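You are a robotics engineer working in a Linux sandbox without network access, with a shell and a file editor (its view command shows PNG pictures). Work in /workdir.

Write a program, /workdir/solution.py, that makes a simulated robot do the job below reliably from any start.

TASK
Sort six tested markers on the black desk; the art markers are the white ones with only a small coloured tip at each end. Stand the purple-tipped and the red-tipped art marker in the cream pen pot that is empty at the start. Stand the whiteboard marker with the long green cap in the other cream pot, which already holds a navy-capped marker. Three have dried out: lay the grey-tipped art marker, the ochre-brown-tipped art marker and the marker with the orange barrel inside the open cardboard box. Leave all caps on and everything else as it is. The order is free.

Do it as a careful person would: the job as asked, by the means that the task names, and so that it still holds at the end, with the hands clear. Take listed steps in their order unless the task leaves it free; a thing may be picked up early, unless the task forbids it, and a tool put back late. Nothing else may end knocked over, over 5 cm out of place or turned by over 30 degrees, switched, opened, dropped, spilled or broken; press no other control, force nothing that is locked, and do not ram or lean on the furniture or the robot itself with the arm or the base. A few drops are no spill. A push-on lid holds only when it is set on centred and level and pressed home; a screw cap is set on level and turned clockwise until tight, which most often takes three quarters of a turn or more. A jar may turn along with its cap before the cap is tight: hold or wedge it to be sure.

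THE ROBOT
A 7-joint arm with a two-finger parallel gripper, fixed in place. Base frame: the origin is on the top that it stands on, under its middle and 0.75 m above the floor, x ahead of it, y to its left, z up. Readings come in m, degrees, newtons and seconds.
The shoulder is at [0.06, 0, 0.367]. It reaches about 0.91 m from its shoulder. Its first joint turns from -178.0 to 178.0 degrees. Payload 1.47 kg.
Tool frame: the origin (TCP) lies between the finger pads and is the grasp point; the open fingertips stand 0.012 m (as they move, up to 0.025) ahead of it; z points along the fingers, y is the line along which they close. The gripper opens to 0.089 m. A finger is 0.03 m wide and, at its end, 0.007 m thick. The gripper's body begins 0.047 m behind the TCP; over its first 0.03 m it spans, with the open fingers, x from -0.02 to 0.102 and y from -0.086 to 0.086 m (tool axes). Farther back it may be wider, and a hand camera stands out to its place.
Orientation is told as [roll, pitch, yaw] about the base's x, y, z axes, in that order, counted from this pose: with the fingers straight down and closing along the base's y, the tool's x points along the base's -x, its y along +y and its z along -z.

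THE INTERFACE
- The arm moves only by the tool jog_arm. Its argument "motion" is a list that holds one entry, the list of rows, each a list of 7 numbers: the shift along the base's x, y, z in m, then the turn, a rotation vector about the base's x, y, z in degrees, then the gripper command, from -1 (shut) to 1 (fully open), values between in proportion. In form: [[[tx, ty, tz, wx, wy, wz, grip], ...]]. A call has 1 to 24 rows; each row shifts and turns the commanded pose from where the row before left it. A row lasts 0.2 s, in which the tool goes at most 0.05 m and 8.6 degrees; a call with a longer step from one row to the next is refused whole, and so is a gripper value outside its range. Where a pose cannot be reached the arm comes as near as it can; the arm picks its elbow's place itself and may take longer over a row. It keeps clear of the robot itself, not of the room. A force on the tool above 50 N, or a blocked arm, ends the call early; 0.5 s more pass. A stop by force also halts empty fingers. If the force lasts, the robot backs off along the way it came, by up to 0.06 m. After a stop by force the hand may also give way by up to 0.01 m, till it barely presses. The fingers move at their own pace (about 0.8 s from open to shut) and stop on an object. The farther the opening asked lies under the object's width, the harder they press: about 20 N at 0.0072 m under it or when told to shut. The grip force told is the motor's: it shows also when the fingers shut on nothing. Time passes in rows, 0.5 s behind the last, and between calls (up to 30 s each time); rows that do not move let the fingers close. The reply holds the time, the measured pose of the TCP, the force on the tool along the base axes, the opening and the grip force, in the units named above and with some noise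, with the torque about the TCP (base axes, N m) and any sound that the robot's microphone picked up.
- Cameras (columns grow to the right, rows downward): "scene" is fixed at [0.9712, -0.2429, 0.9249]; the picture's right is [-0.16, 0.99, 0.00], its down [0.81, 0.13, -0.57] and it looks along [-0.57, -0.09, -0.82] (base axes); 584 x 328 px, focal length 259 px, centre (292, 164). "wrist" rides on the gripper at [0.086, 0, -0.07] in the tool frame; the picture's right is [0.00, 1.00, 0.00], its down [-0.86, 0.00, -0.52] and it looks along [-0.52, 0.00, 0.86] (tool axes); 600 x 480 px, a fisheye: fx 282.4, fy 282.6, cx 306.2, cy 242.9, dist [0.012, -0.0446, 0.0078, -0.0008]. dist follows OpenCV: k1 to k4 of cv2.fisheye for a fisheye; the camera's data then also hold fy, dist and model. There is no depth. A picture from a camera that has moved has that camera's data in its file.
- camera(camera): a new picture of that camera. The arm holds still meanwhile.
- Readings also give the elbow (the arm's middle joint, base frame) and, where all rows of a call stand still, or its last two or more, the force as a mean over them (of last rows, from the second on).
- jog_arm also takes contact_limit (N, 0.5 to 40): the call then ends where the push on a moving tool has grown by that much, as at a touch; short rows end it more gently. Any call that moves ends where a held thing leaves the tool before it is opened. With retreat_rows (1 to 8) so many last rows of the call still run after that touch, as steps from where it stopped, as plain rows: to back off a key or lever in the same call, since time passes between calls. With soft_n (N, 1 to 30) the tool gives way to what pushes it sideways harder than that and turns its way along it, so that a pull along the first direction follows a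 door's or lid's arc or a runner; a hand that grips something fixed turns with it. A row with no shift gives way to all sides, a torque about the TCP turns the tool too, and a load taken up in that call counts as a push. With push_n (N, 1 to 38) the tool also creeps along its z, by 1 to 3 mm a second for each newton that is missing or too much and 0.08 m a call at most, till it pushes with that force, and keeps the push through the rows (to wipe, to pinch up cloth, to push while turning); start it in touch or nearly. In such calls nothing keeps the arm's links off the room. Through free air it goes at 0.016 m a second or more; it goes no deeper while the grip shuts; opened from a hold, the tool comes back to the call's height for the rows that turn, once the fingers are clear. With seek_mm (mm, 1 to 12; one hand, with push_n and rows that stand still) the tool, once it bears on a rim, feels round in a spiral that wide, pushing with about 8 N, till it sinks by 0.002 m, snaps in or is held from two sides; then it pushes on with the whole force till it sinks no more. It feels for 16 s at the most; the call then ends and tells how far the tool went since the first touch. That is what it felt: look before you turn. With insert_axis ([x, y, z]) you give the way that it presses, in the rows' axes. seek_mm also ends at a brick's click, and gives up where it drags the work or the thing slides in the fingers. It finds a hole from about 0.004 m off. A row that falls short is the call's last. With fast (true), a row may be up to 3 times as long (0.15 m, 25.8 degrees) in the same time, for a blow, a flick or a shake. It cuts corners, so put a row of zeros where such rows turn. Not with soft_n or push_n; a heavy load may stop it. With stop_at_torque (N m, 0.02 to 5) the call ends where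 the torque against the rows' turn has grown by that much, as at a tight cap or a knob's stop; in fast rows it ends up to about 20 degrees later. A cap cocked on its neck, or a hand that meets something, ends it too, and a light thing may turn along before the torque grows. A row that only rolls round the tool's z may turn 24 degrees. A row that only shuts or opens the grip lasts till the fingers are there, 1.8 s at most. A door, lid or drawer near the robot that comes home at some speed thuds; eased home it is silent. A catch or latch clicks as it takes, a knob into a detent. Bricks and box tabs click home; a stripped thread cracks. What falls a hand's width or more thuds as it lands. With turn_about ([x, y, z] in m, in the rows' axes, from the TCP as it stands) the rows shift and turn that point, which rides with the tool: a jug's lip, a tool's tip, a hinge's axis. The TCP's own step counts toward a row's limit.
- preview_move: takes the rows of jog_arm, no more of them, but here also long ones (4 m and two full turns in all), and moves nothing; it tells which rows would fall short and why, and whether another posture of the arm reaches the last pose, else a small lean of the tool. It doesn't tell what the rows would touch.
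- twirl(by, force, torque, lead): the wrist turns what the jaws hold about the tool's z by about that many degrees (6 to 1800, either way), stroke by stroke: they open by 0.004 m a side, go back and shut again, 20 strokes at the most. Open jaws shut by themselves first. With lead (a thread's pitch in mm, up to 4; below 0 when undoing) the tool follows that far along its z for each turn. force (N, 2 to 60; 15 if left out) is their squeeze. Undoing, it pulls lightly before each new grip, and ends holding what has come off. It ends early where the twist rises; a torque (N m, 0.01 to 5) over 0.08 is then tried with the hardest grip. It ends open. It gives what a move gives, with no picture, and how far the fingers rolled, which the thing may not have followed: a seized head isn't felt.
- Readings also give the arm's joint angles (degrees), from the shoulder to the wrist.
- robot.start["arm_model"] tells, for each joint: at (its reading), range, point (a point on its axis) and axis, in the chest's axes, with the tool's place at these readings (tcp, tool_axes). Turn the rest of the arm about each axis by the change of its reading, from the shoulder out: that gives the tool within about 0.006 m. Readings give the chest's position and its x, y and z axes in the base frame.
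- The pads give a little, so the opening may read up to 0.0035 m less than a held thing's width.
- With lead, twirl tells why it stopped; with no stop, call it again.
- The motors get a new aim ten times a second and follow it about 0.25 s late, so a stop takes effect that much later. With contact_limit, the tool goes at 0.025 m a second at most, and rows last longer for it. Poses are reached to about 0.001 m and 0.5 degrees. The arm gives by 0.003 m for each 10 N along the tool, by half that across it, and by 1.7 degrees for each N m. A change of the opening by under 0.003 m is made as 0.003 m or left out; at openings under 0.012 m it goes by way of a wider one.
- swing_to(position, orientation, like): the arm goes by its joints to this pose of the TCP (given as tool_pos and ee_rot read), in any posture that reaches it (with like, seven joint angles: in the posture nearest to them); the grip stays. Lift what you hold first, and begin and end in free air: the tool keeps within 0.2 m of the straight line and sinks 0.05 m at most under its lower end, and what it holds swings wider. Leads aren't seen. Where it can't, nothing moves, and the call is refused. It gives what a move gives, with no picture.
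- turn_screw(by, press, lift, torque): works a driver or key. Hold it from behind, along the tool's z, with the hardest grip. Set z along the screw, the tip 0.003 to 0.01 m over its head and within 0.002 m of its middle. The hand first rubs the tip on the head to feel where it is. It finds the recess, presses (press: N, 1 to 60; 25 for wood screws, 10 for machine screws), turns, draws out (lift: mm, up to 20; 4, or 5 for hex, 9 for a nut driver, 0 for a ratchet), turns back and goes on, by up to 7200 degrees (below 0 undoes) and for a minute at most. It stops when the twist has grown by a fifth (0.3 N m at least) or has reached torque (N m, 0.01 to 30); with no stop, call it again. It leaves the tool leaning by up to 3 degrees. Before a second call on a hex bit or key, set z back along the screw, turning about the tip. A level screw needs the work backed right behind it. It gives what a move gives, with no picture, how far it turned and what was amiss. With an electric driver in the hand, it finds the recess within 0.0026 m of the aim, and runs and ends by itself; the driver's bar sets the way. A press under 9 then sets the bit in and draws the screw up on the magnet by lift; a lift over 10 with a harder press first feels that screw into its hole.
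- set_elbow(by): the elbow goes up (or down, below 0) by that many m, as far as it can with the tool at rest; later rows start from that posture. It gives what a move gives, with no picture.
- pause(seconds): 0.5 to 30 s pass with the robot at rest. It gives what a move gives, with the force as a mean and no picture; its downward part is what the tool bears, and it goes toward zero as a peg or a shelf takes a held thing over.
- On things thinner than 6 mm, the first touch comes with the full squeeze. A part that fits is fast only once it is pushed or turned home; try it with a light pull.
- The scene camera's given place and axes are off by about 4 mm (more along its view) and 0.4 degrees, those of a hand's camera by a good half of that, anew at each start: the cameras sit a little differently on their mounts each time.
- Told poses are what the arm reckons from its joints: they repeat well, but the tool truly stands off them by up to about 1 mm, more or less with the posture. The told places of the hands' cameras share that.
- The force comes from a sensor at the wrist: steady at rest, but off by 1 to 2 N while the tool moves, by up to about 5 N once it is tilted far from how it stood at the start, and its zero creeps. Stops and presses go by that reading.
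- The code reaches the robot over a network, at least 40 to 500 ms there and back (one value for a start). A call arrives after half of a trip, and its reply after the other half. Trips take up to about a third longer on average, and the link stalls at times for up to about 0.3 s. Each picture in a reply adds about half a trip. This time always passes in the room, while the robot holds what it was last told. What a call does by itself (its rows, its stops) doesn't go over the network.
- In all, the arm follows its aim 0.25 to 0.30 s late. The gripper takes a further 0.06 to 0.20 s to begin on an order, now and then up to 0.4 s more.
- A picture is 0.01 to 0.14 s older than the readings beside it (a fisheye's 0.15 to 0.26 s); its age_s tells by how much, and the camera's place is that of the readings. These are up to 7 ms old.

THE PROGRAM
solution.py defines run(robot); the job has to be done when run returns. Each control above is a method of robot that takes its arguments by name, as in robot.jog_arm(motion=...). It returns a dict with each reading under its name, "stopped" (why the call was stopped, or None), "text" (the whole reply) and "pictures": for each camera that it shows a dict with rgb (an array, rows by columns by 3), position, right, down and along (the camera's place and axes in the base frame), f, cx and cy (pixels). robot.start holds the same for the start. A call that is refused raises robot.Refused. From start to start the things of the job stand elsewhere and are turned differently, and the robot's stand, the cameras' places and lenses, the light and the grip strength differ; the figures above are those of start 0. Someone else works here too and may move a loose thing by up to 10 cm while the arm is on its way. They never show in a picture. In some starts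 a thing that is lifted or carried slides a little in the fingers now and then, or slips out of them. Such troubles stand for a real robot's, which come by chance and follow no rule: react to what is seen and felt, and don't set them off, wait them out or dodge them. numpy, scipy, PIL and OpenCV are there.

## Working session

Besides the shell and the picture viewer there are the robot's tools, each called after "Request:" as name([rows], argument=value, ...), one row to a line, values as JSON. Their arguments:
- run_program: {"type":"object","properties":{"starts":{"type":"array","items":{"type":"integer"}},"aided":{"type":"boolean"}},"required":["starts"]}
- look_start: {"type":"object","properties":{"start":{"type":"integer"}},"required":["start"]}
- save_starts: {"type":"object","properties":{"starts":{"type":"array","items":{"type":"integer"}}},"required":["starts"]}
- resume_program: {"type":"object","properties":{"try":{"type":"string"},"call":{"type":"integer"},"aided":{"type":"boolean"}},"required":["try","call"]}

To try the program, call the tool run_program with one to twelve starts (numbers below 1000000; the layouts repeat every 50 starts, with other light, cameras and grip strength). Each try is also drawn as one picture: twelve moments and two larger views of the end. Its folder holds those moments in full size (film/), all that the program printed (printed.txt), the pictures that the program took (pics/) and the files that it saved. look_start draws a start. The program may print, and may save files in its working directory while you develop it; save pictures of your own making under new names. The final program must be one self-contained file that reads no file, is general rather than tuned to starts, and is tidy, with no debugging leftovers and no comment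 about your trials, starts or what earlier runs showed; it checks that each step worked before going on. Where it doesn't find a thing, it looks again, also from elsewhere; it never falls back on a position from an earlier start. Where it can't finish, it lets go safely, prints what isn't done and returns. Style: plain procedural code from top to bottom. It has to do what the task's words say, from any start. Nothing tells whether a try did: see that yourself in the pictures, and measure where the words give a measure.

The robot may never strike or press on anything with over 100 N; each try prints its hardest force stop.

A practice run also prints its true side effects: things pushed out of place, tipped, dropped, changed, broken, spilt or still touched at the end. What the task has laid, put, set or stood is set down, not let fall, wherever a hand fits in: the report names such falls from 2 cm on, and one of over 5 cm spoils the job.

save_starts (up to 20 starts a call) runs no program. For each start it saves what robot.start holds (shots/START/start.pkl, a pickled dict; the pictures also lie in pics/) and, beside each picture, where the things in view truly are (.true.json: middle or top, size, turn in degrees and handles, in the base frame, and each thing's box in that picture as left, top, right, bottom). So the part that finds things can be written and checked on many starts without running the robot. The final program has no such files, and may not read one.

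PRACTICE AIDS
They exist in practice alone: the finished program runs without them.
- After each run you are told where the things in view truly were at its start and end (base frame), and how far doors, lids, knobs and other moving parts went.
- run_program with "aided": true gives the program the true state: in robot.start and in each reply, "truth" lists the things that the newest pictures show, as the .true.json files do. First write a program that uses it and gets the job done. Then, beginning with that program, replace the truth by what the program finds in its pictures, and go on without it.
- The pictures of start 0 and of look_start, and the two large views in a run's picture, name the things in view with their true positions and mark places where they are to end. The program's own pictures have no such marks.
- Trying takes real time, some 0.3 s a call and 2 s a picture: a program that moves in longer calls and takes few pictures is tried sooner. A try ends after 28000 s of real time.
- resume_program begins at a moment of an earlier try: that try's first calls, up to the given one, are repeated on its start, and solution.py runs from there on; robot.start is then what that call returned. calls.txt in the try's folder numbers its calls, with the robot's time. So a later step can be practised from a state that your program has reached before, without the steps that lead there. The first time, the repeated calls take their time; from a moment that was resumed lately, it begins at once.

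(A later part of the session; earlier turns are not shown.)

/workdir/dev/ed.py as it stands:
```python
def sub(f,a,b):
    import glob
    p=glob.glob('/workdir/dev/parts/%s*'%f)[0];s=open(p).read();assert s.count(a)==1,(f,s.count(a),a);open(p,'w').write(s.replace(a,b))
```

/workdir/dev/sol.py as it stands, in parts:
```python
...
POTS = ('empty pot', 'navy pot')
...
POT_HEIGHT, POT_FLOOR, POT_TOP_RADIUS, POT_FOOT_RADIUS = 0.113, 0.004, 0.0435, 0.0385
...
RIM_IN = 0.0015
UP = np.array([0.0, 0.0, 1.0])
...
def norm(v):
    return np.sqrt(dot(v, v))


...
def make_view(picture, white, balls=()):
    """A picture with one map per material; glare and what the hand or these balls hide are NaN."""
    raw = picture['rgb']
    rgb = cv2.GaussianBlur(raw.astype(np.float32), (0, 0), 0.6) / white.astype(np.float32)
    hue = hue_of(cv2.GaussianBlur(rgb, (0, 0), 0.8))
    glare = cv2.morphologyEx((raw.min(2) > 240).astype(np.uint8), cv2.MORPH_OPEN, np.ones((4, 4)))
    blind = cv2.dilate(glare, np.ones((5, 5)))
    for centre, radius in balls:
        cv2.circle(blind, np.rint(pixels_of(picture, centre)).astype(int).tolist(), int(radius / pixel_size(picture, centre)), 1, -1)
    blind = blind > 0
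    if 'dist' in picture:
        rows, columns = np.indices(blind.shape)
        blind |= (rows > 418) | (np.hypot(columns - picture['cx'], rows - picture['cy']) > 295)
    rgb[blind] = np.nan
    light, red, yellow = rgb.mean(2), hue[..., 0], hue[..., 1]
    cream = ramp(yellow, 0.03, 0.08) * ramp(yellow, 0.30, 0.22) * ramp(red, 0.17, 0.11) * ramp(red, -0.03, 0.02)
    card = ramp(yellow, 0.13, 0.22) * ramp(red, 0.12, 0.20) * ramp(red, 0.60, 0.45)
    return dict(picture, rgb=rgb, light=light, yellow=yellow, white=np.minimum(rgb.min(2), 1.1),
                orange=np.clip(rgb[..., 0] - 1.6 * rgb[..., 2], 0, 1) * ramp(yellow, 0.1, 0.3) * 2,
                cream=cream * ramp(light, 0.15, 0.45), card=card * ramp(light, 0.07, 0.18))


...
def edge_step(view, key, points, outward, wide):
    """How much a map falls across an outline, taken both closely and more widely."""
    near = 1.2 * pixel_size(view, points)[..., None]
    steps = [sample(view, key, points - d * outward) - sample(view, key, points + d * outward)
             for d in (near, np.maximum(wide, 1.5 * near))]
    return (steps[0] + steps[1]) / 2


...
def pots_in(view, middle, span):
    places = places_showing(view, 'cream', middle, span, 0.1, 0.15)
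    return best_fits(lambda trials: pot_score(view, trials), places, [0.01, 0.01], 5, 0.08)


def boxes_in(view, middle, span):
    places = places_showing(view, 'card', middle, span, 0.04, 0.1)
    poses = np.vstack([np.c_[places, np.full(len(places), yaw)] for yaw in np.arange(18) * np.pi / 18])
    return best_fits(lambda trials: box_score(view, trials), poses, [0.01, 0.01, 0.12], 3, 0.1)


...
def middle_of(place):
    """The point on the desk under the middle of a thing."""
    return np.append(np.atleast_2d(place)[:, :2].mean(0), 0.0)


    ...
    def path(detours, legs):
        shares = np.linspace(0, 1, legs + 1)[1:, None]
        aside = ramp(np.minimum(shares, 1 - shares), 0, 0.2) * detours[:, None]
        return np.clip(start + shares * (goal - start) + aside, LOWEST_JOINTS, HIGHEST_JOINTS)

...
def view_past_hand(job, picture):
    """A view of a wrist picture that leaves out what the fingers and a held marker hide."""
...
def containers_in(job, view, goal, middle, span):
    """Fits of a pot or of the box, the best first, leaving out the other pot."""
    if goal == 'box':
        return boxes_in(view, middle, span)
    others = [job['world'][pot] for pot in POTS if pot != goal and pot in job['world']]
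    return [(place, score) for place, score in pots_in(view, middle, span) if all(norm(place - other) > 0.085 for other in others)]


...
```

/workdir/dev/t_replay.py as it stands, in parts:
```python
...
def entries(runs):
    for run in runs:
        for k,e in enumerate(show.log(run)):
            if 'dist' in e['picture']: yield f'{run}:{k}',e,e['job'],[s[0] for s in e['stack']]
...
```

```bash
cd /workdir && cat dev/parts/5_move* dev/parts/6_know* dev/parts/7_job*
```

```text
# ---------------------------------------------------------------- moving and looking

def tool_pose(job):
    axes = Rotation.from_euler('xyz', job['reading']['ee_rot'], degrees=True).as_matrix() * [-1, 1, -1]
    return np.array(job['reading']['tool_pos']), axes


def has_reached(job, position, axes):
    here, now = tool_pose(job)
    return norm(position - here) < 0.004 and np.abs(axes - now).max() < 0.04


def take_reading(job, reading):
    """Keep a reply. False if the call was stopped or the held marker has left the fingers, which is then taken to lie under them."""
    job['reading'], name = reading, job['held']
    if name and abs(reading['gripper_width'] - 2 * MARKERS[name]['radius'] + 0.001) > 0.004:
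        job['world'][name] = job['world'][name] + middle_of(carried(*tool_pose(job), job['in hand'])) - middle_of(job['world'][name])
        job['held'], job['opening'] = None, max(reading['gripper_width'], PICK_OPENING)
        return False
    return not reading['stopped']


def jog(job, step, count=1, **options):
    """Make a step (a shift and a turn in degrees) in so many rows, with the grip as it is meant to be."""
    grip = -1.0 if job['held'] else min(2 * job['opening'] / WIDE_OPEN - 1, 1.0)
    row = np.append(step / count, grip).tolist()
    return take_reading(job, job['robot'].jog_arm(motion=[[row] * count], **options))


def move(job, position, axes, **options):
    """Take the tool straight to a nearby pose. True if it got there."""
    here, now = tool_pose(job)
    shift, turn = position - here, Rotation.from_matrix(axes @ now.T).as_rotvec(degrees=True)
    count = int(np.clip(np.ceil(max(norm(shift) / (0.005 if options else 0.025), norm(turn) / 5)), 2, 24))
    return jog(job, np.append(shift, turn), count, **options) and has_reached(job, position, axes)


def open_to(job, opening):
    job['held'], job['opening'] = None, opening
    if abs(job['reading']['gripper_width'] - opening) > 0.003:
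        jog(job, np.zeros(6))


def shut_on(job, name):
    """Shut the fingers on a marker. True if they stop at its width."""
    position, axes = tool_pose(job)
    job['in hand'] = (job['world'][name] - position) @ axes * [1, 0, 1]
    job['held'], job['opening'] = name, 2 * MARKERS[name]['radius']
    jog(job, np.zeros(6))
    return bool(job['held'])


def swing(job, joints):
    """Move by the joints to a nearby posture, or else straight to its tool pose. True unless that went wrong."""
    _, _, (position,), (axes,) = chain_of(joints[None])
    orientation = Rotation.from_matrix(axes * [-1, 1, -1]).as_euler('xyz', degrees=True)
    try:
        return take_reading(job, job['robot'].swing_to(position=position.tolist(), orientation=orientation.tolist(),
                                                       like=np.degrees(joints).tolist()))
    except job['robot'].Refused:
        return move(job, position, axes)


def travel(job, position, axes):
    """Take the tool through free air to a pose. True if it got there."""
    goal = joints_for(position[None], axes[None])[0][0]
    return all(swing(job, joints) for joints in plan_path(job, goal)) and has_reached(job, position, axes)


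def picture_of(job, camera):
    take_reading(job, job['robot'].pause(seconds=0.5))
    return job['robot'].camera(camera=camera)['pictures'][camera]


def view_past_hand(job, picture):
    """A view of a wrist picture that leaves out what the fingers and a held marker hide."""
    centres, radii = arm_balls(present_joints(job)[None], job['reading']['gripper_width'])
    balls = [(centre, radius) for centre, radius in zip(centres[0], radii) if radius < 0.015]
    if job['held']:
        balls += [(centre, 0.009) for centre in np.linspace(*carried(*tool_pose(job), job['in hand']), 30)]
    return make_view(picture, job['white'], balls)


def look_at(job, target, distance, attempt=0, like=None):
    """A wrist picture of a target, from another side on each further attempt."""
    if not job['held']:
        open_to(job, WIDE_OPEN)
    slant = 0.35 * min(attempt, 1) * level(2.4 * attempt)
    travel(job, *plan_look(job, target, distance, slant, present_joints(job) if like is None else like))
    return picture_of(job, 'wrist')


# ---------------------------------------------------------------- keeping track of things

def contents_of(job, goal):
    return [name for name in job['inside'] if job['inside'][name] == goal]


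def update_fence(job):
    job['fence'] = fence_round([SHOULDER] + [middle_of(place) for place in job['world'].values()])


def containers_in(job, view, goal, middle, span):
    """Fits of a pot or of the box, the best first, leaving out the other pot."""
    if goal == 'box':
        return boxes_in(view, middle, span)
    others = [job['world'][pot] for pot in POTS if pot != goal and pot in job['world']]
    return [(place, score) for place, score in pots_in(view, middle, span) if all(norm(place - other) > 0.085 for other in others)]


def note_container(job, view, goal, least=0.44):
    """Find a pot or the box near where it was last seen. What is in it moves along."""
    world = job['world']
    places = [place for place, score in containers_in(job, view, goal, world[goal], 0.14) if score > least]
    if not places:
        return False
    place = places[0] if goal == 'box' else min(places, key=lambda place: norm(place - world[goal]))
    turn = np.eye(3)
    if goal == 'box':
        place[2] -= np.pi * np.round((place[2] - world[goal][2]) / np.pi)
        turn = Rotation.from_rotvec((place[2] - world[goal][2]) * UP).as_matrix()
    for name in contents_of(job, goal):
        world[name] = carried(middle_of(place), turn, world[name] - middle_of(world[goal]))
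    world[goal] = place
    update_fence(job)
    return True


def note_marker(job, view, name, middle, span, least, moved=np.inf):
    """Find a marker that lies round about the middle, with at least this score and not moved any farther."""
    ends, score = marker_in(view, name, middle, span, job['world']['box'])
    before = job['world'].get(name, ends)
    if score < least or norm(middle_of(ends) - middle_of(before)) > moved:
        return False
    if name != 'green' and dot(ends[1] - ends[0], before[1] - before[0]) < 0:
        ends = turned_round(name, ends)
    job['world'][name] = ends
    job['loose'].add(name)
    update_fence(job)
    return True


def note_markers(job, view, names, middle, span, least):
    """Look for these markers in a view and follow any other that shows well. Returns those not found."""
    for name in job['loose'] - set(names):
        note_marker(job, view, name, middle, span, 0.7, 0.13)
    return [name for name in names if not note_marker(job, view, name, middle, span, least)]


def note_held(job, picture):
    """Follow the held marker if it has slid or turned in the fingers."""
    job['in hand'] = held_in(make_view(picture, job['white']), job['held'], *tool_pose(job), job['in hand'])


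def note_cap(job, picture):
    """Tell at which end the held orange marker has its black cap, which hardly shows against the desk."""
    in_front = cap_in_front(make_view(picture, job['white']), carried(*tool_pose(job), job['in hand']))
    if in_front is not None and in_front != (job['in hand'][1, 0] > job['in hand'][0, 0]):
        job['in hand'] = turned_round('orange', job['in hand'])
    return in_front is not None


def note_contents(job, view, goal, names):
    """Find those of these markers that stand in a pot or lie flat in the box."""
    world, seen = job['world'], {}
    if goal in POTS:
        fits = {name: standing_in(view, name, world[goal]) for name in names}
        seen = {name: ends for name, (ends, score) in fits.items() if score > 0.55}
    else:
        for barrel in {MARKERS[name]['barrel'] for name in names}:
            alike = [name for name in names if MARKERS[name]['barrel'] == barrel]
            found = boxed_in(view, alike[0], world[goal])
            gaps = [[norm(middle_of(ends) - middle_of(world[name])) for ends in found] for name in alike]
            seen.update({alike[row]: found[column] for row, column in zip(*linear_sum_assignment(gaps))})
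    world.update(seen)
    job['inside'].update(dict.fromkeys(seen, goal))


def look_into(job, goal, attempt, like=None, newcomers=()):
    """A picture of a pot or the box from above, in which it has been found; else None."""
    for _ in range(2):
        before = middle_of(job['world'][goal])
        picture = look_at(job, before + (0.1 if goal in POTS else 0.02) * UP, 0.3 if job['held'] else 0.24, attempt, like)
        if job['held']:
            note_held(job, picture)
        view = view_past_hand(job, picture)
        if not note_container(job, view, goal):
            return None
        if norm(middle_of(job['world'][goal]) - before) < 0.03:
            break
    note_contents(job, view, goal, [*contents_of(job, goal), *newcomers])
    return picture


def check_inside(job, name, goal):
    """Look into a pot or the box, from other sides if need be. True if the marker is in it."""
    return any(look_into(job, goal, attempt, newcomers=[name]) and name in job['inside'] for attempt in range(3))


def guess_containers(job, goals, refuted):
    """Place these containers where the scene camera or the wrist camera now shows them best."""
    scene, wrist = picture_of(job, 'scene'), picture_of(job, 'wrist')
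    views = make_view(scene, white_of(scene)), view_past_hand(job, wrist)
    for goal in goals:
        job['world'].pop(goal, None)
    for goal in goals:
        fits = [(place, score) for view in views for place, score in containers_in(job, view, goal, SHOULDER, 1.0)
                if score > 0.35 and all(norm(middle_of(place) - wrong) > 0.05 for wrong in refuted)]
        if fits:
            job['world'][goal] = max(fits, key=lambda fit: fit[1])[0]
    update_fence(job)


def find_containers(job):
    """Find the box and the two pots, each confirmed from above, and tell which pot holds the navy marker."""
    world, unsure, refuted, navy = job['world'], ['box', *POTS], [], {}
    guess_containers(job, unsure, refuted)
    for setback in range(6):
        for goal in [goal for goal in unsure if goal in world]:
            picture = look_into(job, goal, 0) or look_into(job, goal, 1)
            if not picture:
                refuted.append(middle_of(world[goal]))
                continue
            unsure.remove(goal)
            if goal in POTS:
                navy[goal] = standing_in(view_past_hand(job, picture), 'navy', world[goal])
        if not unsure:
            break
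        look_at(job, middle_of(SHOULDER) + 0.45 * level(0.7 * (setback % 3 - 1)), 0.45, setback)
        guess_containers(job, unsure, refuted)
    if unsure:
        return False
    if navy['empty pot'][1] > navy['navy pot'][1]:
        world['empty pot'], world['navy pot'] = world['navy pot'], world['empty pot']
    world['navy'], score = max(navy.values(), key=lambda fit: fit[1])
    if score > 0.55:
        job['inside']['navy'] = 'navy pot'
    return score > 0.55 or check_inside(job, 'navy', 'navy pot')


def find_markers(job, names, places):
    """Look at one place after the other until these markers are found. True if they all are."""
    for attempt, place in enumerate(places):
        view = view_past_hand(job, look_at(job, place, 0.36, attempt))
        names = note_markers(job, view, names, place, 0.3, max(0.66 - 0.04 * attempt, 0.45))
        if not names:
            return True
    return False


def survey_places(job):
    """Places at which to look for markers: between the empty pot and the box, and where others have lain."""
    world = job['world']
    pot, box = middle_of(world['empty pot']), middle_of(world['box'])
    for share in (0.4, 0.15, 0.6, 0.3, 0.85):
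        yield pot + share * (box - pot)
        known = [world[name] for name in job['loose']] + list(job['picked at'].values())
        if known:
            yield np.mean([middle_of(place) for place in known], 0)


def find_again(job, name):
    """Search for a marker round where it was last, then in its container, then all over the desk."""
    job['loose'].discard(name)
    if name in job['world']:
        if find_markers(job, [name], [middle_of(job['world'][name])] * 3) or check_inside(job, name, GOALS[name]):
            return True
    return find_markers(job, [name], survey_places(job))


# ---------------------------------------------------------------- the steps of the job

def hover_over(job, name, position, axes):
    """Go to a pose above a marker and see it from there. True if it still lies as it did."""
    before = job['world'][name]
    open_to(job, PICK_OPENING)
    if not travel(job, position, axes):
        return False
    view = view_past_hand(job, picture_of(job, 'wrist'))
    missing = note_markers(job, view, [name], middle_of(before), 0.14, max(0.62 - 0.06 * job['setbacks'][name], 0.45))
    return not missing and norm(job['world'][name] - before).max() < 0.015


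def rake_in(job, name):
    """Draw a marker that is too far off for a grip toward the robot with the fingertips. True if it was tried."""
    (tilt, gap, pull), cost = plan_rake(job, name)
    (position,), (axes,), outward = rake_pose(name, job['world'][name], tilt, -gap)
    if cost > FEASIBLE or not hover_over(job, name, position + 0.04 * UP - 0.1 * axes[:, 2], axes):
        return False
    ends = job['world'][name]
    for share, drawn, height in ((1, -gap, 0.035), (1, -gap, 0), (0.7, 0.03, 0), (0.45, 0.015 + pull / 2, 0), (0.2, pull, 0)):
        (position,), (axes,), _ = rake_pose(name, ends, share * tilt, drawn)
        move(job, position + height * UP, axes, contact_limit=12 if drawn > 0 else 4)
        if job['reading']['stopped'] and drawn > 0:
            break
    position, axes = tool_pose(job)
    move(job, position + PICK_LIFT * UP, axes)
    job['world'][name] = ends - pull * outward
    return True


def pick_up(job, name, way, grip):
    """Take a marker with this grip and lift it. True if it is in the fingers."""
    ends = job['world'][name]
    (position,), (axes,) = grip_pose(name, ends[::way], grip[None])
    planned = grip_cost(job, name, GOALS[name], ends[::way], grip[None])
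    if not hover_over(job, name, position + PICK_LIFT * UP, axes):
        return False
    ends = job['world'][name]
    if grip_cost(job, name, GOALS[name], ends[::way], grip[None]) > planned + FEASIBLE / 2:
        return False
    (position,), (axes,) = grip_pose(name, ends[::way], grip[None])
    if move(job, position + 0.04 * UP, axes):
        move(job, position, axes, contact_limit=4)
    if has_reached(job, position, axes) and shut_on(job, name):
        job['loose'].discard(name)
        job['picked at'].setdefault(name, np.append(middle_of(ends)[:2], np.arctan2(*(ends[1] - ends[0])[1::-1])))
    else:
        open_to(job, job['opening'])
    move(job, position + PICK_LIFT * UP, axes)
    return bool(job['held'])


def resting_pose(job, goal, settings):
    return [part[0] for part in rest_pose(job, job['held'], goal, job['in hand'][None], settings[None])]


def still_in_line(job, goal, settings, planned, goal_in_view):
    """Look at the held marker, and at its goal if that is in view. True if the planned pose needs little correction."""
    picture = picture_of(job, 'wrist')
    if not job['held']:
        return False
    note_held(job, picture)
    if goal_in_view and not note_container(job, view_past_hand(job, picture), goal, 0.44 if goal in POTS else 0.33):
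        return False
    position, axes, _ = resting_pose(job, goal, settings)
    return norm(position - planned[0]) < 0.02 and np.abs(axes - planned[1]).max() < 0.15


def lower_onto(job, goal, settings):
    """Bring the held marker down to a goal in checked stages and let go. True if it was let go there."""
    name = job['held']
    planned = position, axes, rise = resting_pose(job, goal, settings)
    if not travel(job, position + rise, axes) or not still_in_line(job, goal, settings, planned, False):
        return False
    position, axes, rise = resting_pose(job, goal, settings)
    ready = move(job, position + 0.68 * rise, axes, contact_limit=3) and still_in_line(job, goal, settings, planned, goal != 'desk')
    if ready:
        position, axes, rise = resting_pose(job, goal, settings)
        if move(job, position + 0.64 * rise, axes, contact_limit=3):
            move(job, position, axes, contact_limit=3)
        ready = bool(job['held']) and norm(tool_pose(job)[0] - position) < 0.018
    if ready:
        job['world'][name] = carried(*tool_pose(job), job['in hand'])
        open_to(job, release_opening(name))
    move(job, position + rise, axes)
    return ready


def put_down(job, goal):
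    """Set the held marker down in a pot or in the box. True if it was let go there."""
    name = job['held']
    settings, cap_known = plan_rest(job, name, goal)[0], name != 'orange'
    for attempt in range(5):
        if not job['held']:
            break
        position, axes, rise = resting_pose(job, goal, settings)
        picture = look_into(job, goal, attempt, joints_for((position + rise)[None], axes[None])[0][0])
        if not picture or not job['held']:
            continue
        cap_known = cap_known or note_cap(job, picture) or attempt > 2
        settings, cost = plan_rest(job, name, goal)
        if cost > FEASIBLE + 6:
            break
        if cap_known and lower_onto(job, goal, settings):
            return True
    return False


def put_back(job):
    """Lay the held marker down where it was first taken from, or failing that on what is under the hand."""
    for _ in range(3):
        if job['held']:
            lower_onto(job, 'desk', plan_rest(job, job['held'], 'desk')[0])
    if job['held']:
        position, axes = tool_pose(job)
        move(job, position * [1, 1, 0], axes, contact_limit=3)
        open_to(job, PICK_OPENING)
        move(job, position, axes)


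def sort_marker(job, name):
    """Take a marker from the desk to its goal, after drawing it nearer if need be. True if it is then seen there."""
    goal, world, setbacks = GOALS[name], job['world'], job['setbacks'][name]
    way, grip, cost = plan_grip(job, name, goal)
    if cost > FEASIBLE / (1 + setbacks) and norm((middle_of(world[name]) - SHOULDER)[:2]) > 0.72 and rake_in(job, name):
        if not find_markers(job, [name], [middle_of(world[name])] * 2):
            return False
        way, grip, cost = plan_grip(job, name, goal)
    if cost > FEASIBLE + 5 * setbacks or not pick_up(job, name, way, grip):
        return False
    if put_down(job, goal):
        return check_inside(job, name, goal)
    put_back(job)
    return False


def next_marker(job):
    """The marker to sort next: the nearest, but the orange one first and any that gave trouble last."""
    def rank(name):
        distance = norm(middle_of(job['world'][name]) - SHOULDER) if name in job['loose'] else np.inf
        return job['setbacks'][name] // 2, name != 'orange', distance

    return min((name for name in GOALS if name not in job['inside'] and job['setbacks'][name] < 7), key=rank, default=None)


def run(robot):
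    job = {'robot': robot, 'reading': robot.start, 'white': white_of(robot.start['pictures']['wrist']),
           'world': {}, 'loose': set(), 'inside': {}, 'picked at': {}, 'setbacks': dict.fromkeys(GOALS, 0),
           'held': None, 'opening': WIDE_OPEN}
    if find_containers(job):
        find_markers(job, GOALS, survey_places(job))
        while name := next_marker(job):
            if name not in job['loose'] or not sort_marker(job, name):
                job['setbacks'][name] += 1 if find_again(job, name) else 3
    for name in GOALS:
        if name not in job['inside']:
            print(f'Not done: the {name} marker was not seen in the {GOALS[name]}.')
```

```bash
cd /workdir && cat dev/wrap.py dev/build.sh dev/sum.sh dev/tr.sh dev/ed.py dev/show.py dev/at.py; cat dev/t_pot2.py; ls; ls runs 2>/dev/null | head -30
```

```text
# ================= development wrapper (not part of the final program)
import pickle as _pk, time as _time, copy as _copy, traceback as _tb
np.set_printoptions(precision=3, suppress=True, linewidth=220)
_KEY={'purple':'purple-tipped art marker','red':'red-tipped art marker','brown':'brown-tipped art marker','grey':'grey-tipped art marker','green':'green-capped Fernsteep whiteboard marker','orange':'orange permanent marker','empty pot':'front pen pot','navy pot':'back pen pot','box':'cardboard box'}
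_F=open('trace.txt','w')
_D={'log':[],'truth':{},'stack':[],'job':None}
class _Robot:
    def __init__(s,r): s.r=r;s.start=r.start;s.Refused=r.Refused;s.n=0;s.note(r.start)
    def note(s,x):
        for t in x.get('truth') or []:
            if 'centre' in t:
                o=_D['truth'].get(t['name']);j=_D['job']
                if o and j and t['name'] in _KEY.values() and t['name']!=_KEY.get(j['held']) and norm(np.subtract(o['centre'],t['centre']))>0.008:_p('MOVED',t['name'],o['centre'],t['centre'],o.get('yaw'),t.get('yaw'),t.get('tilt'))
                _D['truth'][t['name']]=t
    def __getattr__(s,k):
        def call(**kw):
            s.n+=1
            try: x=getattr(s.r,k)(**kw)
            except s.Refused as e: _p('REFUSED',k,str(e)[:300]);raise
            s.note(x);job=_D['job']
            if k=='camera':
                _D['log'].append(dict(call=s.n,stack=list(_D['stack']),picture=x['pictures'][kw['camera']],truth=x.get('truth'),job=_copy.deepcopy({a:({c:d for c,d in b.items() if c!='pictures'} if a=='reading' else b) for a,b in job.items() if a!='robot'})))
                _p('picture',len(_D['log'])-1,kw['camera'])
            elif k=='swing_to':
                d=np.array(x['joint angles'])-kw['like']
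                _p('swing',np.array(x['tool_pos']),np.round(x['joint angles']),'w %.4f'%x['gripper_width'],'OFF %s'%np.round(d) if np.abs(d).max()>12 else '','STOP '+x['stopped'][:90] if x['stopped'] else '')
            elif k=='jog_arm':
                _p('jog',np.array(x['tool_pos']),np.round(x['joint angles']),'w %.4f'%x['gripper_width'],'F',np.array(x['wrist_force']),'STOP '+x['stopped'][:90] if x['stopped'] else '','REACH' if 'reach' in x['text'] else '')
            elif k=='preview_move' and 'fall short' in x['text']:_p('PREVIEW',x['text'][:400])
            if k!='camera':
                for l in x['text'].split('\n'):
                    if 'sound' in l or 'heard' in l or 'thud' in l:_p('SOUND',l)
            return x
        return call
def _p(*a):
    j=_D['job'];_F.flush();print('%3d %5.1f'%(j['robot'].n,j['reading']['clock']) if j else '',' '*len(_D['stack']),*a,file=_F)
def _short(v):
    if isinstance(v,dict):return '.'
    if isinstance(v,np.ndarray):return str(np.round(v,3).tolist()) if v.size<8 else 'arr'
    if isinstance(v,(tuple,list)):return '('+', '.join(_short(x) for x in v)+')'
    if isinstance(v,float):return '%.3f'%v
    return str(v)
def _err(job,n):
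    t=_D['truth'].get(_KEY.get(n))
    if not t or n not in job['world']:return ''
    w=job['world'][n];c=np.array(t['centre'])
    if n in MARKERS:
        if job['held']==n:w=carried(*tool_pose(job),job['in hand'])
        a=unit(w[1]-w[0]);m=w.mean(0)-a*{'green':0.005,'orange':0.0028}.get(n,0)
        return 'ERR mm %s yaw %.1f tilt %.0f/%s'%(np.round(1e3*(m-c),1),(np.degrees(np.arctan2(a[1],a[0]))-t['yaw'])%180-90,np.degrees(np.arccos(a[2])),t['tilt'])
    return 'ERR mm %s'%np.round(1e3*(w[:2]-c[:2]),1)+(' yaw %.1f'%((np.degrees(w[2])-t['yaw']+90)%180-90) if n=='box' else '')
def _wrap(fname,enter):
    f=globals()[fname]
    def g(*a,**k):
        if isinstance(a[0],dict) and 'robot' in a[0]:_D['job']=a[0]
        names=[x for x in a if isinstance(x,str)]
        if enter:_p('>',fname,*names)
        _D['stack'].append((fname,*names))
        try:r=f(*a,**k)
        finally:_D['stack'].pop()
        e=''
        if fname=='note_contents':e=' '.join(n+(' '+_err(_D['job'],n) if n in _D['job']['inside'] else ' NOT SEEN') for n in a[3])
        elif fname.startswith('note_'):e=_err(_D['job'],names[0] if names else _D['job']['held'])
        if fname=='held_in' and r is not a[4]:_p('SLID',_short(a[4]*1e3),_short(r*1e3))
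        if fname=='held_in':pass
        elif fname=='marker_in':_D['score']='%.2f'%r[1]
        elif fname=='containers_in':_D['score']=' '.join('%.2f'%c for _,c in r[:2])
        elif fname=='note_marker' and not r and len(a)>6:pass
        elif fname!='look_at':_p('<',fname,*names,_short(r),_D.pop('score','') if fname.startswith('note_') else '',e)
        return r
    globals()[fname]=g
for _n in 'find_containers find_markers check_inside hover_over rake_in pick_up put_down put_back find_again lower_onto sort_marker look_at'.split():_wrap(_n,True)
for _n in 'note_container note_marker note_held note_cap note_contents still_in_line plan_grip plan_rest plan_rake marker_in held_in standing_in containers_in'.split():
    if _n in globals():_wrap(_n,False)
_run=run
def run(robot):
    t0=_time.time()
    try:_run(_Robot(robot))
    except Exception:print('CRASH',_tb.format_exc())
    finally:
        _F.close();_pk.dump(_D['log'],open('log.pkl','wb'));print('cpu %.0f real %.0f'%(_time.process_time(),_time.time()-t0))
cd /workdir; cat dev/parts/*.py > dev/sol.py
case "$1" in
 dev) cat dev/sol.py dev/wrap.py > solution.py;;
 stub) cat dev/sol.py dev/stub.py dev/wrap.py > solution.py;;
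 final) cp dev/sol.py solution.py;;
esac
# sh dev/sum.sh RUN : one-screen summary of the traces
for d in /workdir/runs/$(printf %03d $1)_start*; do
echo "== $(basename $d) $(tail -1 $d/trace.txt | awk '{print $1" calls "$2" s"}') $(cat $d/printed.txt | tr '\n' ' ' | cut -c1-${2:-300})"
grep -E "MOVED|REFUSED|OFF|SLID|SOUND|PREVIEW|STOP|NOT SEEN|< (sort_marker|pick_up|hover_over|lower_onto|put_down|check_inside|find_again|find_markers|note_container).* False|> (put_back|find_again)" $d/trace.txt | sed 's/  */ /g;s/\. / /g;s/\.\]/]/g' | cut -c1-170 | head -${3:-14}
done
# sh dev/tr.sh RUN START FROM TO
awk -v a=$3 -v b=$4 '$1>=a && $1<=b' /workdir/runs/$(printf %03d $1)_start$2/trace.txt | grep -v -E 'picture|> look_at|MOVED (pink|navy|teal|yellow)' | sed 's/  */ /g;s/\. / /g;s/\.\]/]/g;s/the force on the tool changed.*//' | cut -c1-150
def sub(f,a,b):
    import glob
    p=glob.glob('/workdir/dev/parts/%s*'%f)[0];s=open(p).read();assert s.count(a)==1,(f,s.count(a),a);open(p,'w').write(s.replace(a,b))
import sys,pickle,glob,cv2,numpy as np
def folder(run):
    r,_,s=str(run).partition('.')
    return sorted(glob.glob(f'/workdir/runs/{int(r):03d}_start{s or "*"}'))[0]
def log(run): return pickle.load(open(folder(run)+'/log.pkl','rb'))
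def sheet(ims,out='/workdir/view/a.png',cols=4,scale=0.8):
    ims=[cv2.resize(cv2.copyMakeBorder(i,0,max(0,480-i.shape[0]),0,max(0,600-i.shape[1]),0),None,fx=scale,fy=scale,interpolation=cv2.INTER_AREA) for i in ims]
    while len(ims)%cols: ims.append(np.zeros_like(ims[0]))
    cv2.imwrite(out,np.vstack([np.hstack(ims[k:k+cols]) for k in range(0,len(ims),cols)])[:,:,::-1])
def label(im,t):
    im=im.copy();cv2.putText(im,t,(5,20),0,0.6,(255,255,0),2);return im
if __name__=='__main__':
    ims=[];C={}
    for a in sys.argv[1:]:
        if ':' in a: r,a=a.split(':');L=C.setdefault(r,None) or log(r);C[r]=L
        e=L[int(a)];ims.append(label(e['picture']['rgb'],r+':'+a+' '+' '.join(e['stack'][-1])))
    sheet(ims,cols=3 if len(ims)<=6 else 4,scale=1 if len(ims)<=6 else 0.8)
"""python dev/at.py RUN.START:call call ... -> view/a.png"""
import sys;sys.path.insert(0,'/workdir/dev')
import show
ims=[]
for a in sys.argv[1:]:
    if ':' in a: r,a=a.split(':');L=show.log(r)
    e=min(L,key=lambda e:abs(e['call']-int(a)));ims.append(show.label(e['picture']['rgb'],f"{r}:{e['call']} "+' '.join(e['stack'][-1])))
show.sheet(ims,cols=3 if len(ims)<=6 else 4,scale=0.9 if len(ims)<=6 else 0.7)
from t_replay import *
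import sol,data
from multiprocessing import Pool
np.set_printoptions(precision=2)
CFG=[0.0015,0.003,0.004,0.005]
def one(run):
    out=[]
    for tag,e,job,st in entries([run]):
        gs=[s[-1] for s in e['stack'] if s[-1] in POTS]
        if not gs or st[-1] not in('look_at','still_in_line') or 'find_markers' in st:continue
        g=gs[-1];t=truth(e,g)
        if not t:continue
        v=view_past_hand(job,e['picture']);row=[]
        for c in CFG:
            sol.RIM_IN=c;f=containers_in(job,v,g,job['world'][g],0.14);d=[1e3*norm(p-t['centre'][:2]) for p,s in f];k=np.argmin(d)
            row.append([d[k],f[k][1],max([s for j,(p,s) in enumerate(f) if j!=k]+[0]),1e3*norm(f[k][0]-job['world'][g])])
        out.append((tag,(st[-1],bool(job['held']),job['reading']['tool_pos'][2]>0.27 and st[-1]!='look_at'),row))
    return out
if __name__=='__main__':
    R=sum(Pool(2).map(one,sys.argv[1:]),[])
    for kind in sorted({r[1] for r in R}):
        A=np.array([r[2] for r in R if r[1]==kind]);print(kind,len(A))
        for k,c in enumerate(CFG):print('  ',c,'err',np.percentile(A[:,k,0],[50,90,100]),'shift',np.percentile(A[:,k,3],[90,100]),'score',np.percentile(A[:,k,1],[0,5,50]),'ghost',np.percentile(A[:,k,2],[50,100]))
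dev
pics
runs
shots
solution.py
start0
view
002_start1
004_start2
005_start2
006_start2
007_start2
008_start13
008_start2
009_start0
009_start1
009_start11
009_start14
009_start17
009_start24
009_start27
009_start3
009_start32
009_start4
009_start5
009_start6
010_start3
011_start50
011_start51
011_start53
011_start54
011_start55
011_start57
011_start63
011_start64
011_start74
011_start75
```

```bash
cd /workdir/dev && cat t_replay.py && sed -i 's/^CFG=.*/CFG=[0.0,0.0008,0.0015]/' t_pot2.py && sh build.sh dev && time python t_pot2.py 11.50 11.51 11.53 11.54 11.55 11.57 11.63 11.64 11.74 11.75 11.86 11.88
```

```text
"""Replay detectors on logged pictures: python dev/t_replay.py what run run ..."""
import sys;sys.path.insert(0,'dev')
from sol import *
import show,copy
np.set_printoptions(precision=1,suppress=True,linewidth=200)
KEY={'purple':'purple-tipped art marker','red':'red-tipped art marker','brown':'brown-tipped art marker','grey':'grey-tipped art marker','green':'green-capped Fernsteep whiteboard marker','orange':'orange permanent marker','empty pot':'front pen pot','navy pot':'back pen pot','box':'cardboard box'}
def truth(e,n):
    for t in e['truth'] or []:
        if t['name']==KEY[n] and 'centre' in t:return t
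def merr(e,n,w):
    t=truth(e,n)
    if t is None or w is None:return None
    a=unit(w[1]-w[0]);m=w.mean(0)-a*{'green':0.005,'orange':0.0028}.get(n,0)
    return 1e3*(m-t['centre'])
def entries(runs):
    for run in runs:
        for k,e in enumerate(show.log(run)):
            if 'dist' in e['picture']: yield f'{run}:{k}',e,e['job'],[s[0] for s in e['stack']]
if __name__=='__main__':
  what=sys.argv[1]
  for tag,e,job,st in entries(sys.argv[2:]):
    if what=='orange':
        t=truth(e,'orange')
        if t is None:continue
        if job['held']=='orange':
            w,s=held_in(make_view(e['picture'],job['white']),'orange',*tool_pose(job),job['in hand']);print(tag,'held %.2f'%s,merr(e,'orange',carried(*tool_pose(job),w)))
        elif ('check_inside',) [0] in st and e['stack'][-2][-1]=='box':
            w,s=marker_in(view_past_hand(job,e['picture']),'orange',job['world']['box'],0.1,BOX_FLOOR,(0,-0.3,0.3));print(tag,'box %.2f'%s,merr(e,'orange',w))
        elif 'find_markers' in st and t['centre'][2]<0.01 or e['stack'][-1]==('hover_over','orange') and t['centre'][2]<0.01:
            w,s=marker_in(view_past_hand(job,e['picture']),'orange',np.array(t['centre']),0.2);print(tag,'desk %.2f'%s,merr(e,'orange',w))
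    if what=='box':
        t=truth(e,'box')
        if t is None or 'box' not in job['world'] or not (any(s[-1]=='box' for s in e['stack'][-2:])):continue
        if job['reading']['tool_pos'][2]<0.07:continue
        f=boxes_in(view_past_hand(job,e['picture']),job['world']['box'],0.14)
        if f:print(tag,st[-1],job['held'],'%.2f'%f[0][1],1e3*(f[0][0][:2]-t['centre'][:2]),'%.1f'%((np.degrees(f[0][0][2])-t['yaw']+90)%180-90))
('look_at', False, False) 40
   0.0 err [1.84 4.12 4.55] shift [ 8.43 11.14] score [0.47 0.49 0.72] ghost [0.   0.21]
   0.0008 err [1.8  3.49 5.17] shift [7.83 9.96] score [0.45 0.47 0.75] ghost [0.  0.2]
   0.0015 err [2.04 4.03 5.61] shift [ 8.11 12.15] score [0.43 0.44 0.66] ghost [0.  0.2]
('look_at', True, False) 36
   0.0 err [2.21 4.28 7.44] shift [4.75 6.05] score [0.56 0.59 0.79] ghost [0.   0.26]
   0.0008 err [2.36 3.97 6.48] shift [4.91 5.91] score [0.53 0.55 0.79] ghost [0.   0.27]
   0.0015 err [2.47 3.93 6.04] shift [4.77 5.68] score [0.51 0.53 0.71] ghost [0.   0.27]
('still_in_line', True, False) 36
   0.0 err [2.89 6.38 8.64] shift [6.66 7.92] score [0.48 0.52 0.65] ghost [0.2  0.39]
   0.0008 err [3.17 5.84 8.8 ] shift [6.61 8.32] score [0.49 0.52 0.65] ghost [0.19 0.42]
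   0.0015 err [3.13 6.17 9.03] shift [6.22 8.39] score [0.48 0.52 0.64] ghost [0.22 0.44]
('still_in_line', True, True) 36
   0.0 err [3.23 5.44 8.49] shift [6.5  6.88] score [0.29 0.39 0.58] ghost [0.   0.39]
   0.0008 err [3.26 5.31 8.49] shift [5.75 6.78] score [0.28 0.4  0.56] ghost [0.   0.39]
   0.0015 err [3.23 5.61 8.49] shift [5.41 7.03] score [0.29 0.4  0.54] ghost [0.   0.39]
real	0m12.214s
user	0m23.344s
sys	0m0.341s
```

```bash
cd /workdir && cat > /tmp/e1.py <<'EOF'
import sys;sys.path.insert(0,'/workdir/dev')
from ed import sub
sub('0','RIM_IN = 0.0015\n','')
sub('1','''    radii = POT_FOOT_RADIUS + taper * heights - RIM_IN * (heights > 0.105)
    edges = edge_step(view, 'cream', foot + radii[:, None] * outward + heights[:, None] * UP, outward, 0.006)
''','''    wall = foot + (POT_FOOT_RADIUS + taper * heights[:, None]) * outward + heights[:, None] * UP
    edges = edge_step(view, 'cream', wall, outward, 0.006)
''')
sub('6','''def containers_in(job, view, goal, middle, span):
    """Fits of a pot or of the box, the best first, leaving out the other pot."""
    if goal == 'box':
        return boxes_in(view, middle, span)
    others = [job['world'][pot] for pot in POTS if pot != goal and pot in job['world']]
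    return [(place, score) for place, score in pots_in(view, middle, span) if all(norm(place - other) > 0.085 for other in others)]


def note_container(job, view, goal, least=0.44):
    """Find a pot or the box near where it was last seen. What is in it moves along."""
    world = job['world']
    places = [place for place, score in containers_in(job, view, goal, world[goal], 0.14) if score > least]
''','''def containers_in(job, view, goal, middle, span):
    """Good fits of a pot or of the box with their scores, the best first, leaving out the other pot."""
    others = [job['world'][pot] for pot in POTS if pot != goal and pot in job['world']]
    fits = boxes_in(view, middle, span) if goal == 'box' else pots_in(view, middle, span)
    return [(place, score) for place, score in fits
            if score > 0.35 and all(norm(place[:2] - other) > 0.085 for other in others)]


def has_stayed(job, view, goal):
    """Whether a view shows a pot or the box where it was last found."""
    before = job['world'][goal]
    return any(norm(place[:2] - before[:2]) < 0.012 and norm(np.sin(place[2:] - before[2:])) < 0.1
               for place, _ in containers_in(job, view, goal, before, 0.06))


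def note_container(job, view, goal):
    """Find a pot or the box near where it was last seen. What is in it moves along."""
    world = job['world']
    places = [place for place, _ in containers_in(job, view, goal, world[goal], 0.14)]
''')
sub('6','''                if score > 0.35 and all(norm(middle_of(place) - wrong) > 0.05 for wrong in refuted)]''','''                if all(norm(middle_of(place) - wrong) > 0.05 for wrong in refuted)]''')
sub('7','''not note_container(job, view_past_hand(job, picture), goal, 0.44 if goal in POTS else 0.33):''','''not has_stayed(job, view_past_hand(job, picture), goal):''')
EOF
python /tmp/e1.py && sed -i "s/'note_container note_marker/'has_stayed note_container note_marker/" dev/wrap.py && sed -i "s/if fname.startswith('note_') else '',e)/if fname.startswith(('note_','has_')) else '',e)/" dev/wrap.py && sed -i 's/find_markers|note_container)/find_markers|note_container|has_stayed)/' dev/sum.sh && sh dev/build.sh dev && python -c "
import ast;ast.parse(open('solution.py').read())" && cat > dev/t_stay.py <<'EOF'
from t_replay import *
import sol
from multiprocessing import Pool
def one(run):
    out=[];prev=None
    for tag,e,job,st in entries([run]):
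        gs=[s[-1] for s in e['stack'] if s[-1] in POTS+('box',)]
        if not gs or st[-1]!='still_in_line':prev=None;continue
        if prev is None:prev=1;continue
        g=gs[-1];v=view_past_hand(job,e['picture']);b=job['world'][g]
        f=containers_in(job,v,g,b,0.06)
        out.append((tag,g,has_stayed(job,v,g),[(np.round(1e3*norm(p[:2]-b[:2]),1),np.round(np.sin(p[2:]-b[2:]),3),round(s,2)) for p,s in f]))
    return out
if __name__=='__main__':
    R=sum(Pool(2).map(one,sys.argv[1:]),[])
    print(len(R),sum(r[2] for r in R))
    for r in R:
        if not r[2] or r[3][0][0]>6.5 or len(r[3])>1:print(r)
EOF
cd dev; python t_stay.py 11.50 11.51 11.53 11.54 11.55 11.57 11.63 11.64 11.74 11.75 11.86 11.88 | sed 's/np.float64//g;s/np.float32//g;s/array//g'
```

```text
77 76
('11.50:19', 'empty pot', True, [((2.9), ([], dtype=float64), (0.8)), ((83.7), ([], dtype=float64), (0.36))])
('11.50:55', 'box', False, [((24.0), ([-0.]), (0.75))])
('11.51:30', 'box', True, [((8.5), ([0.]), (0.67))])
('11.51:35', 'box', True, [((6.6), ([0.]), (0.68))])
('11.57:10', 'box', True, [((6.9), ([0.]), (0.69))])
('11.57:15', 'empty pot', True, [((6.6), ([], dtype=float64), (0.72))])
('11.57:31', 'navy pot', True, [((7.9), ([], dtype=float64), (0.6))])
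('11.57:41', 'box', True, [((9.8), ([-0.]), (0.68))])
('11.74:25', 'navy pot', True, [((6.7), ([], dtype=float64), (0.74))])
('11.74:30', 'empty pot', True, [((7.2), ([], dtype=float64), (0.73))])
('11.74:35', 'empty pot', True, [((7.4), ([], dtype=float64), (0.52))])
```

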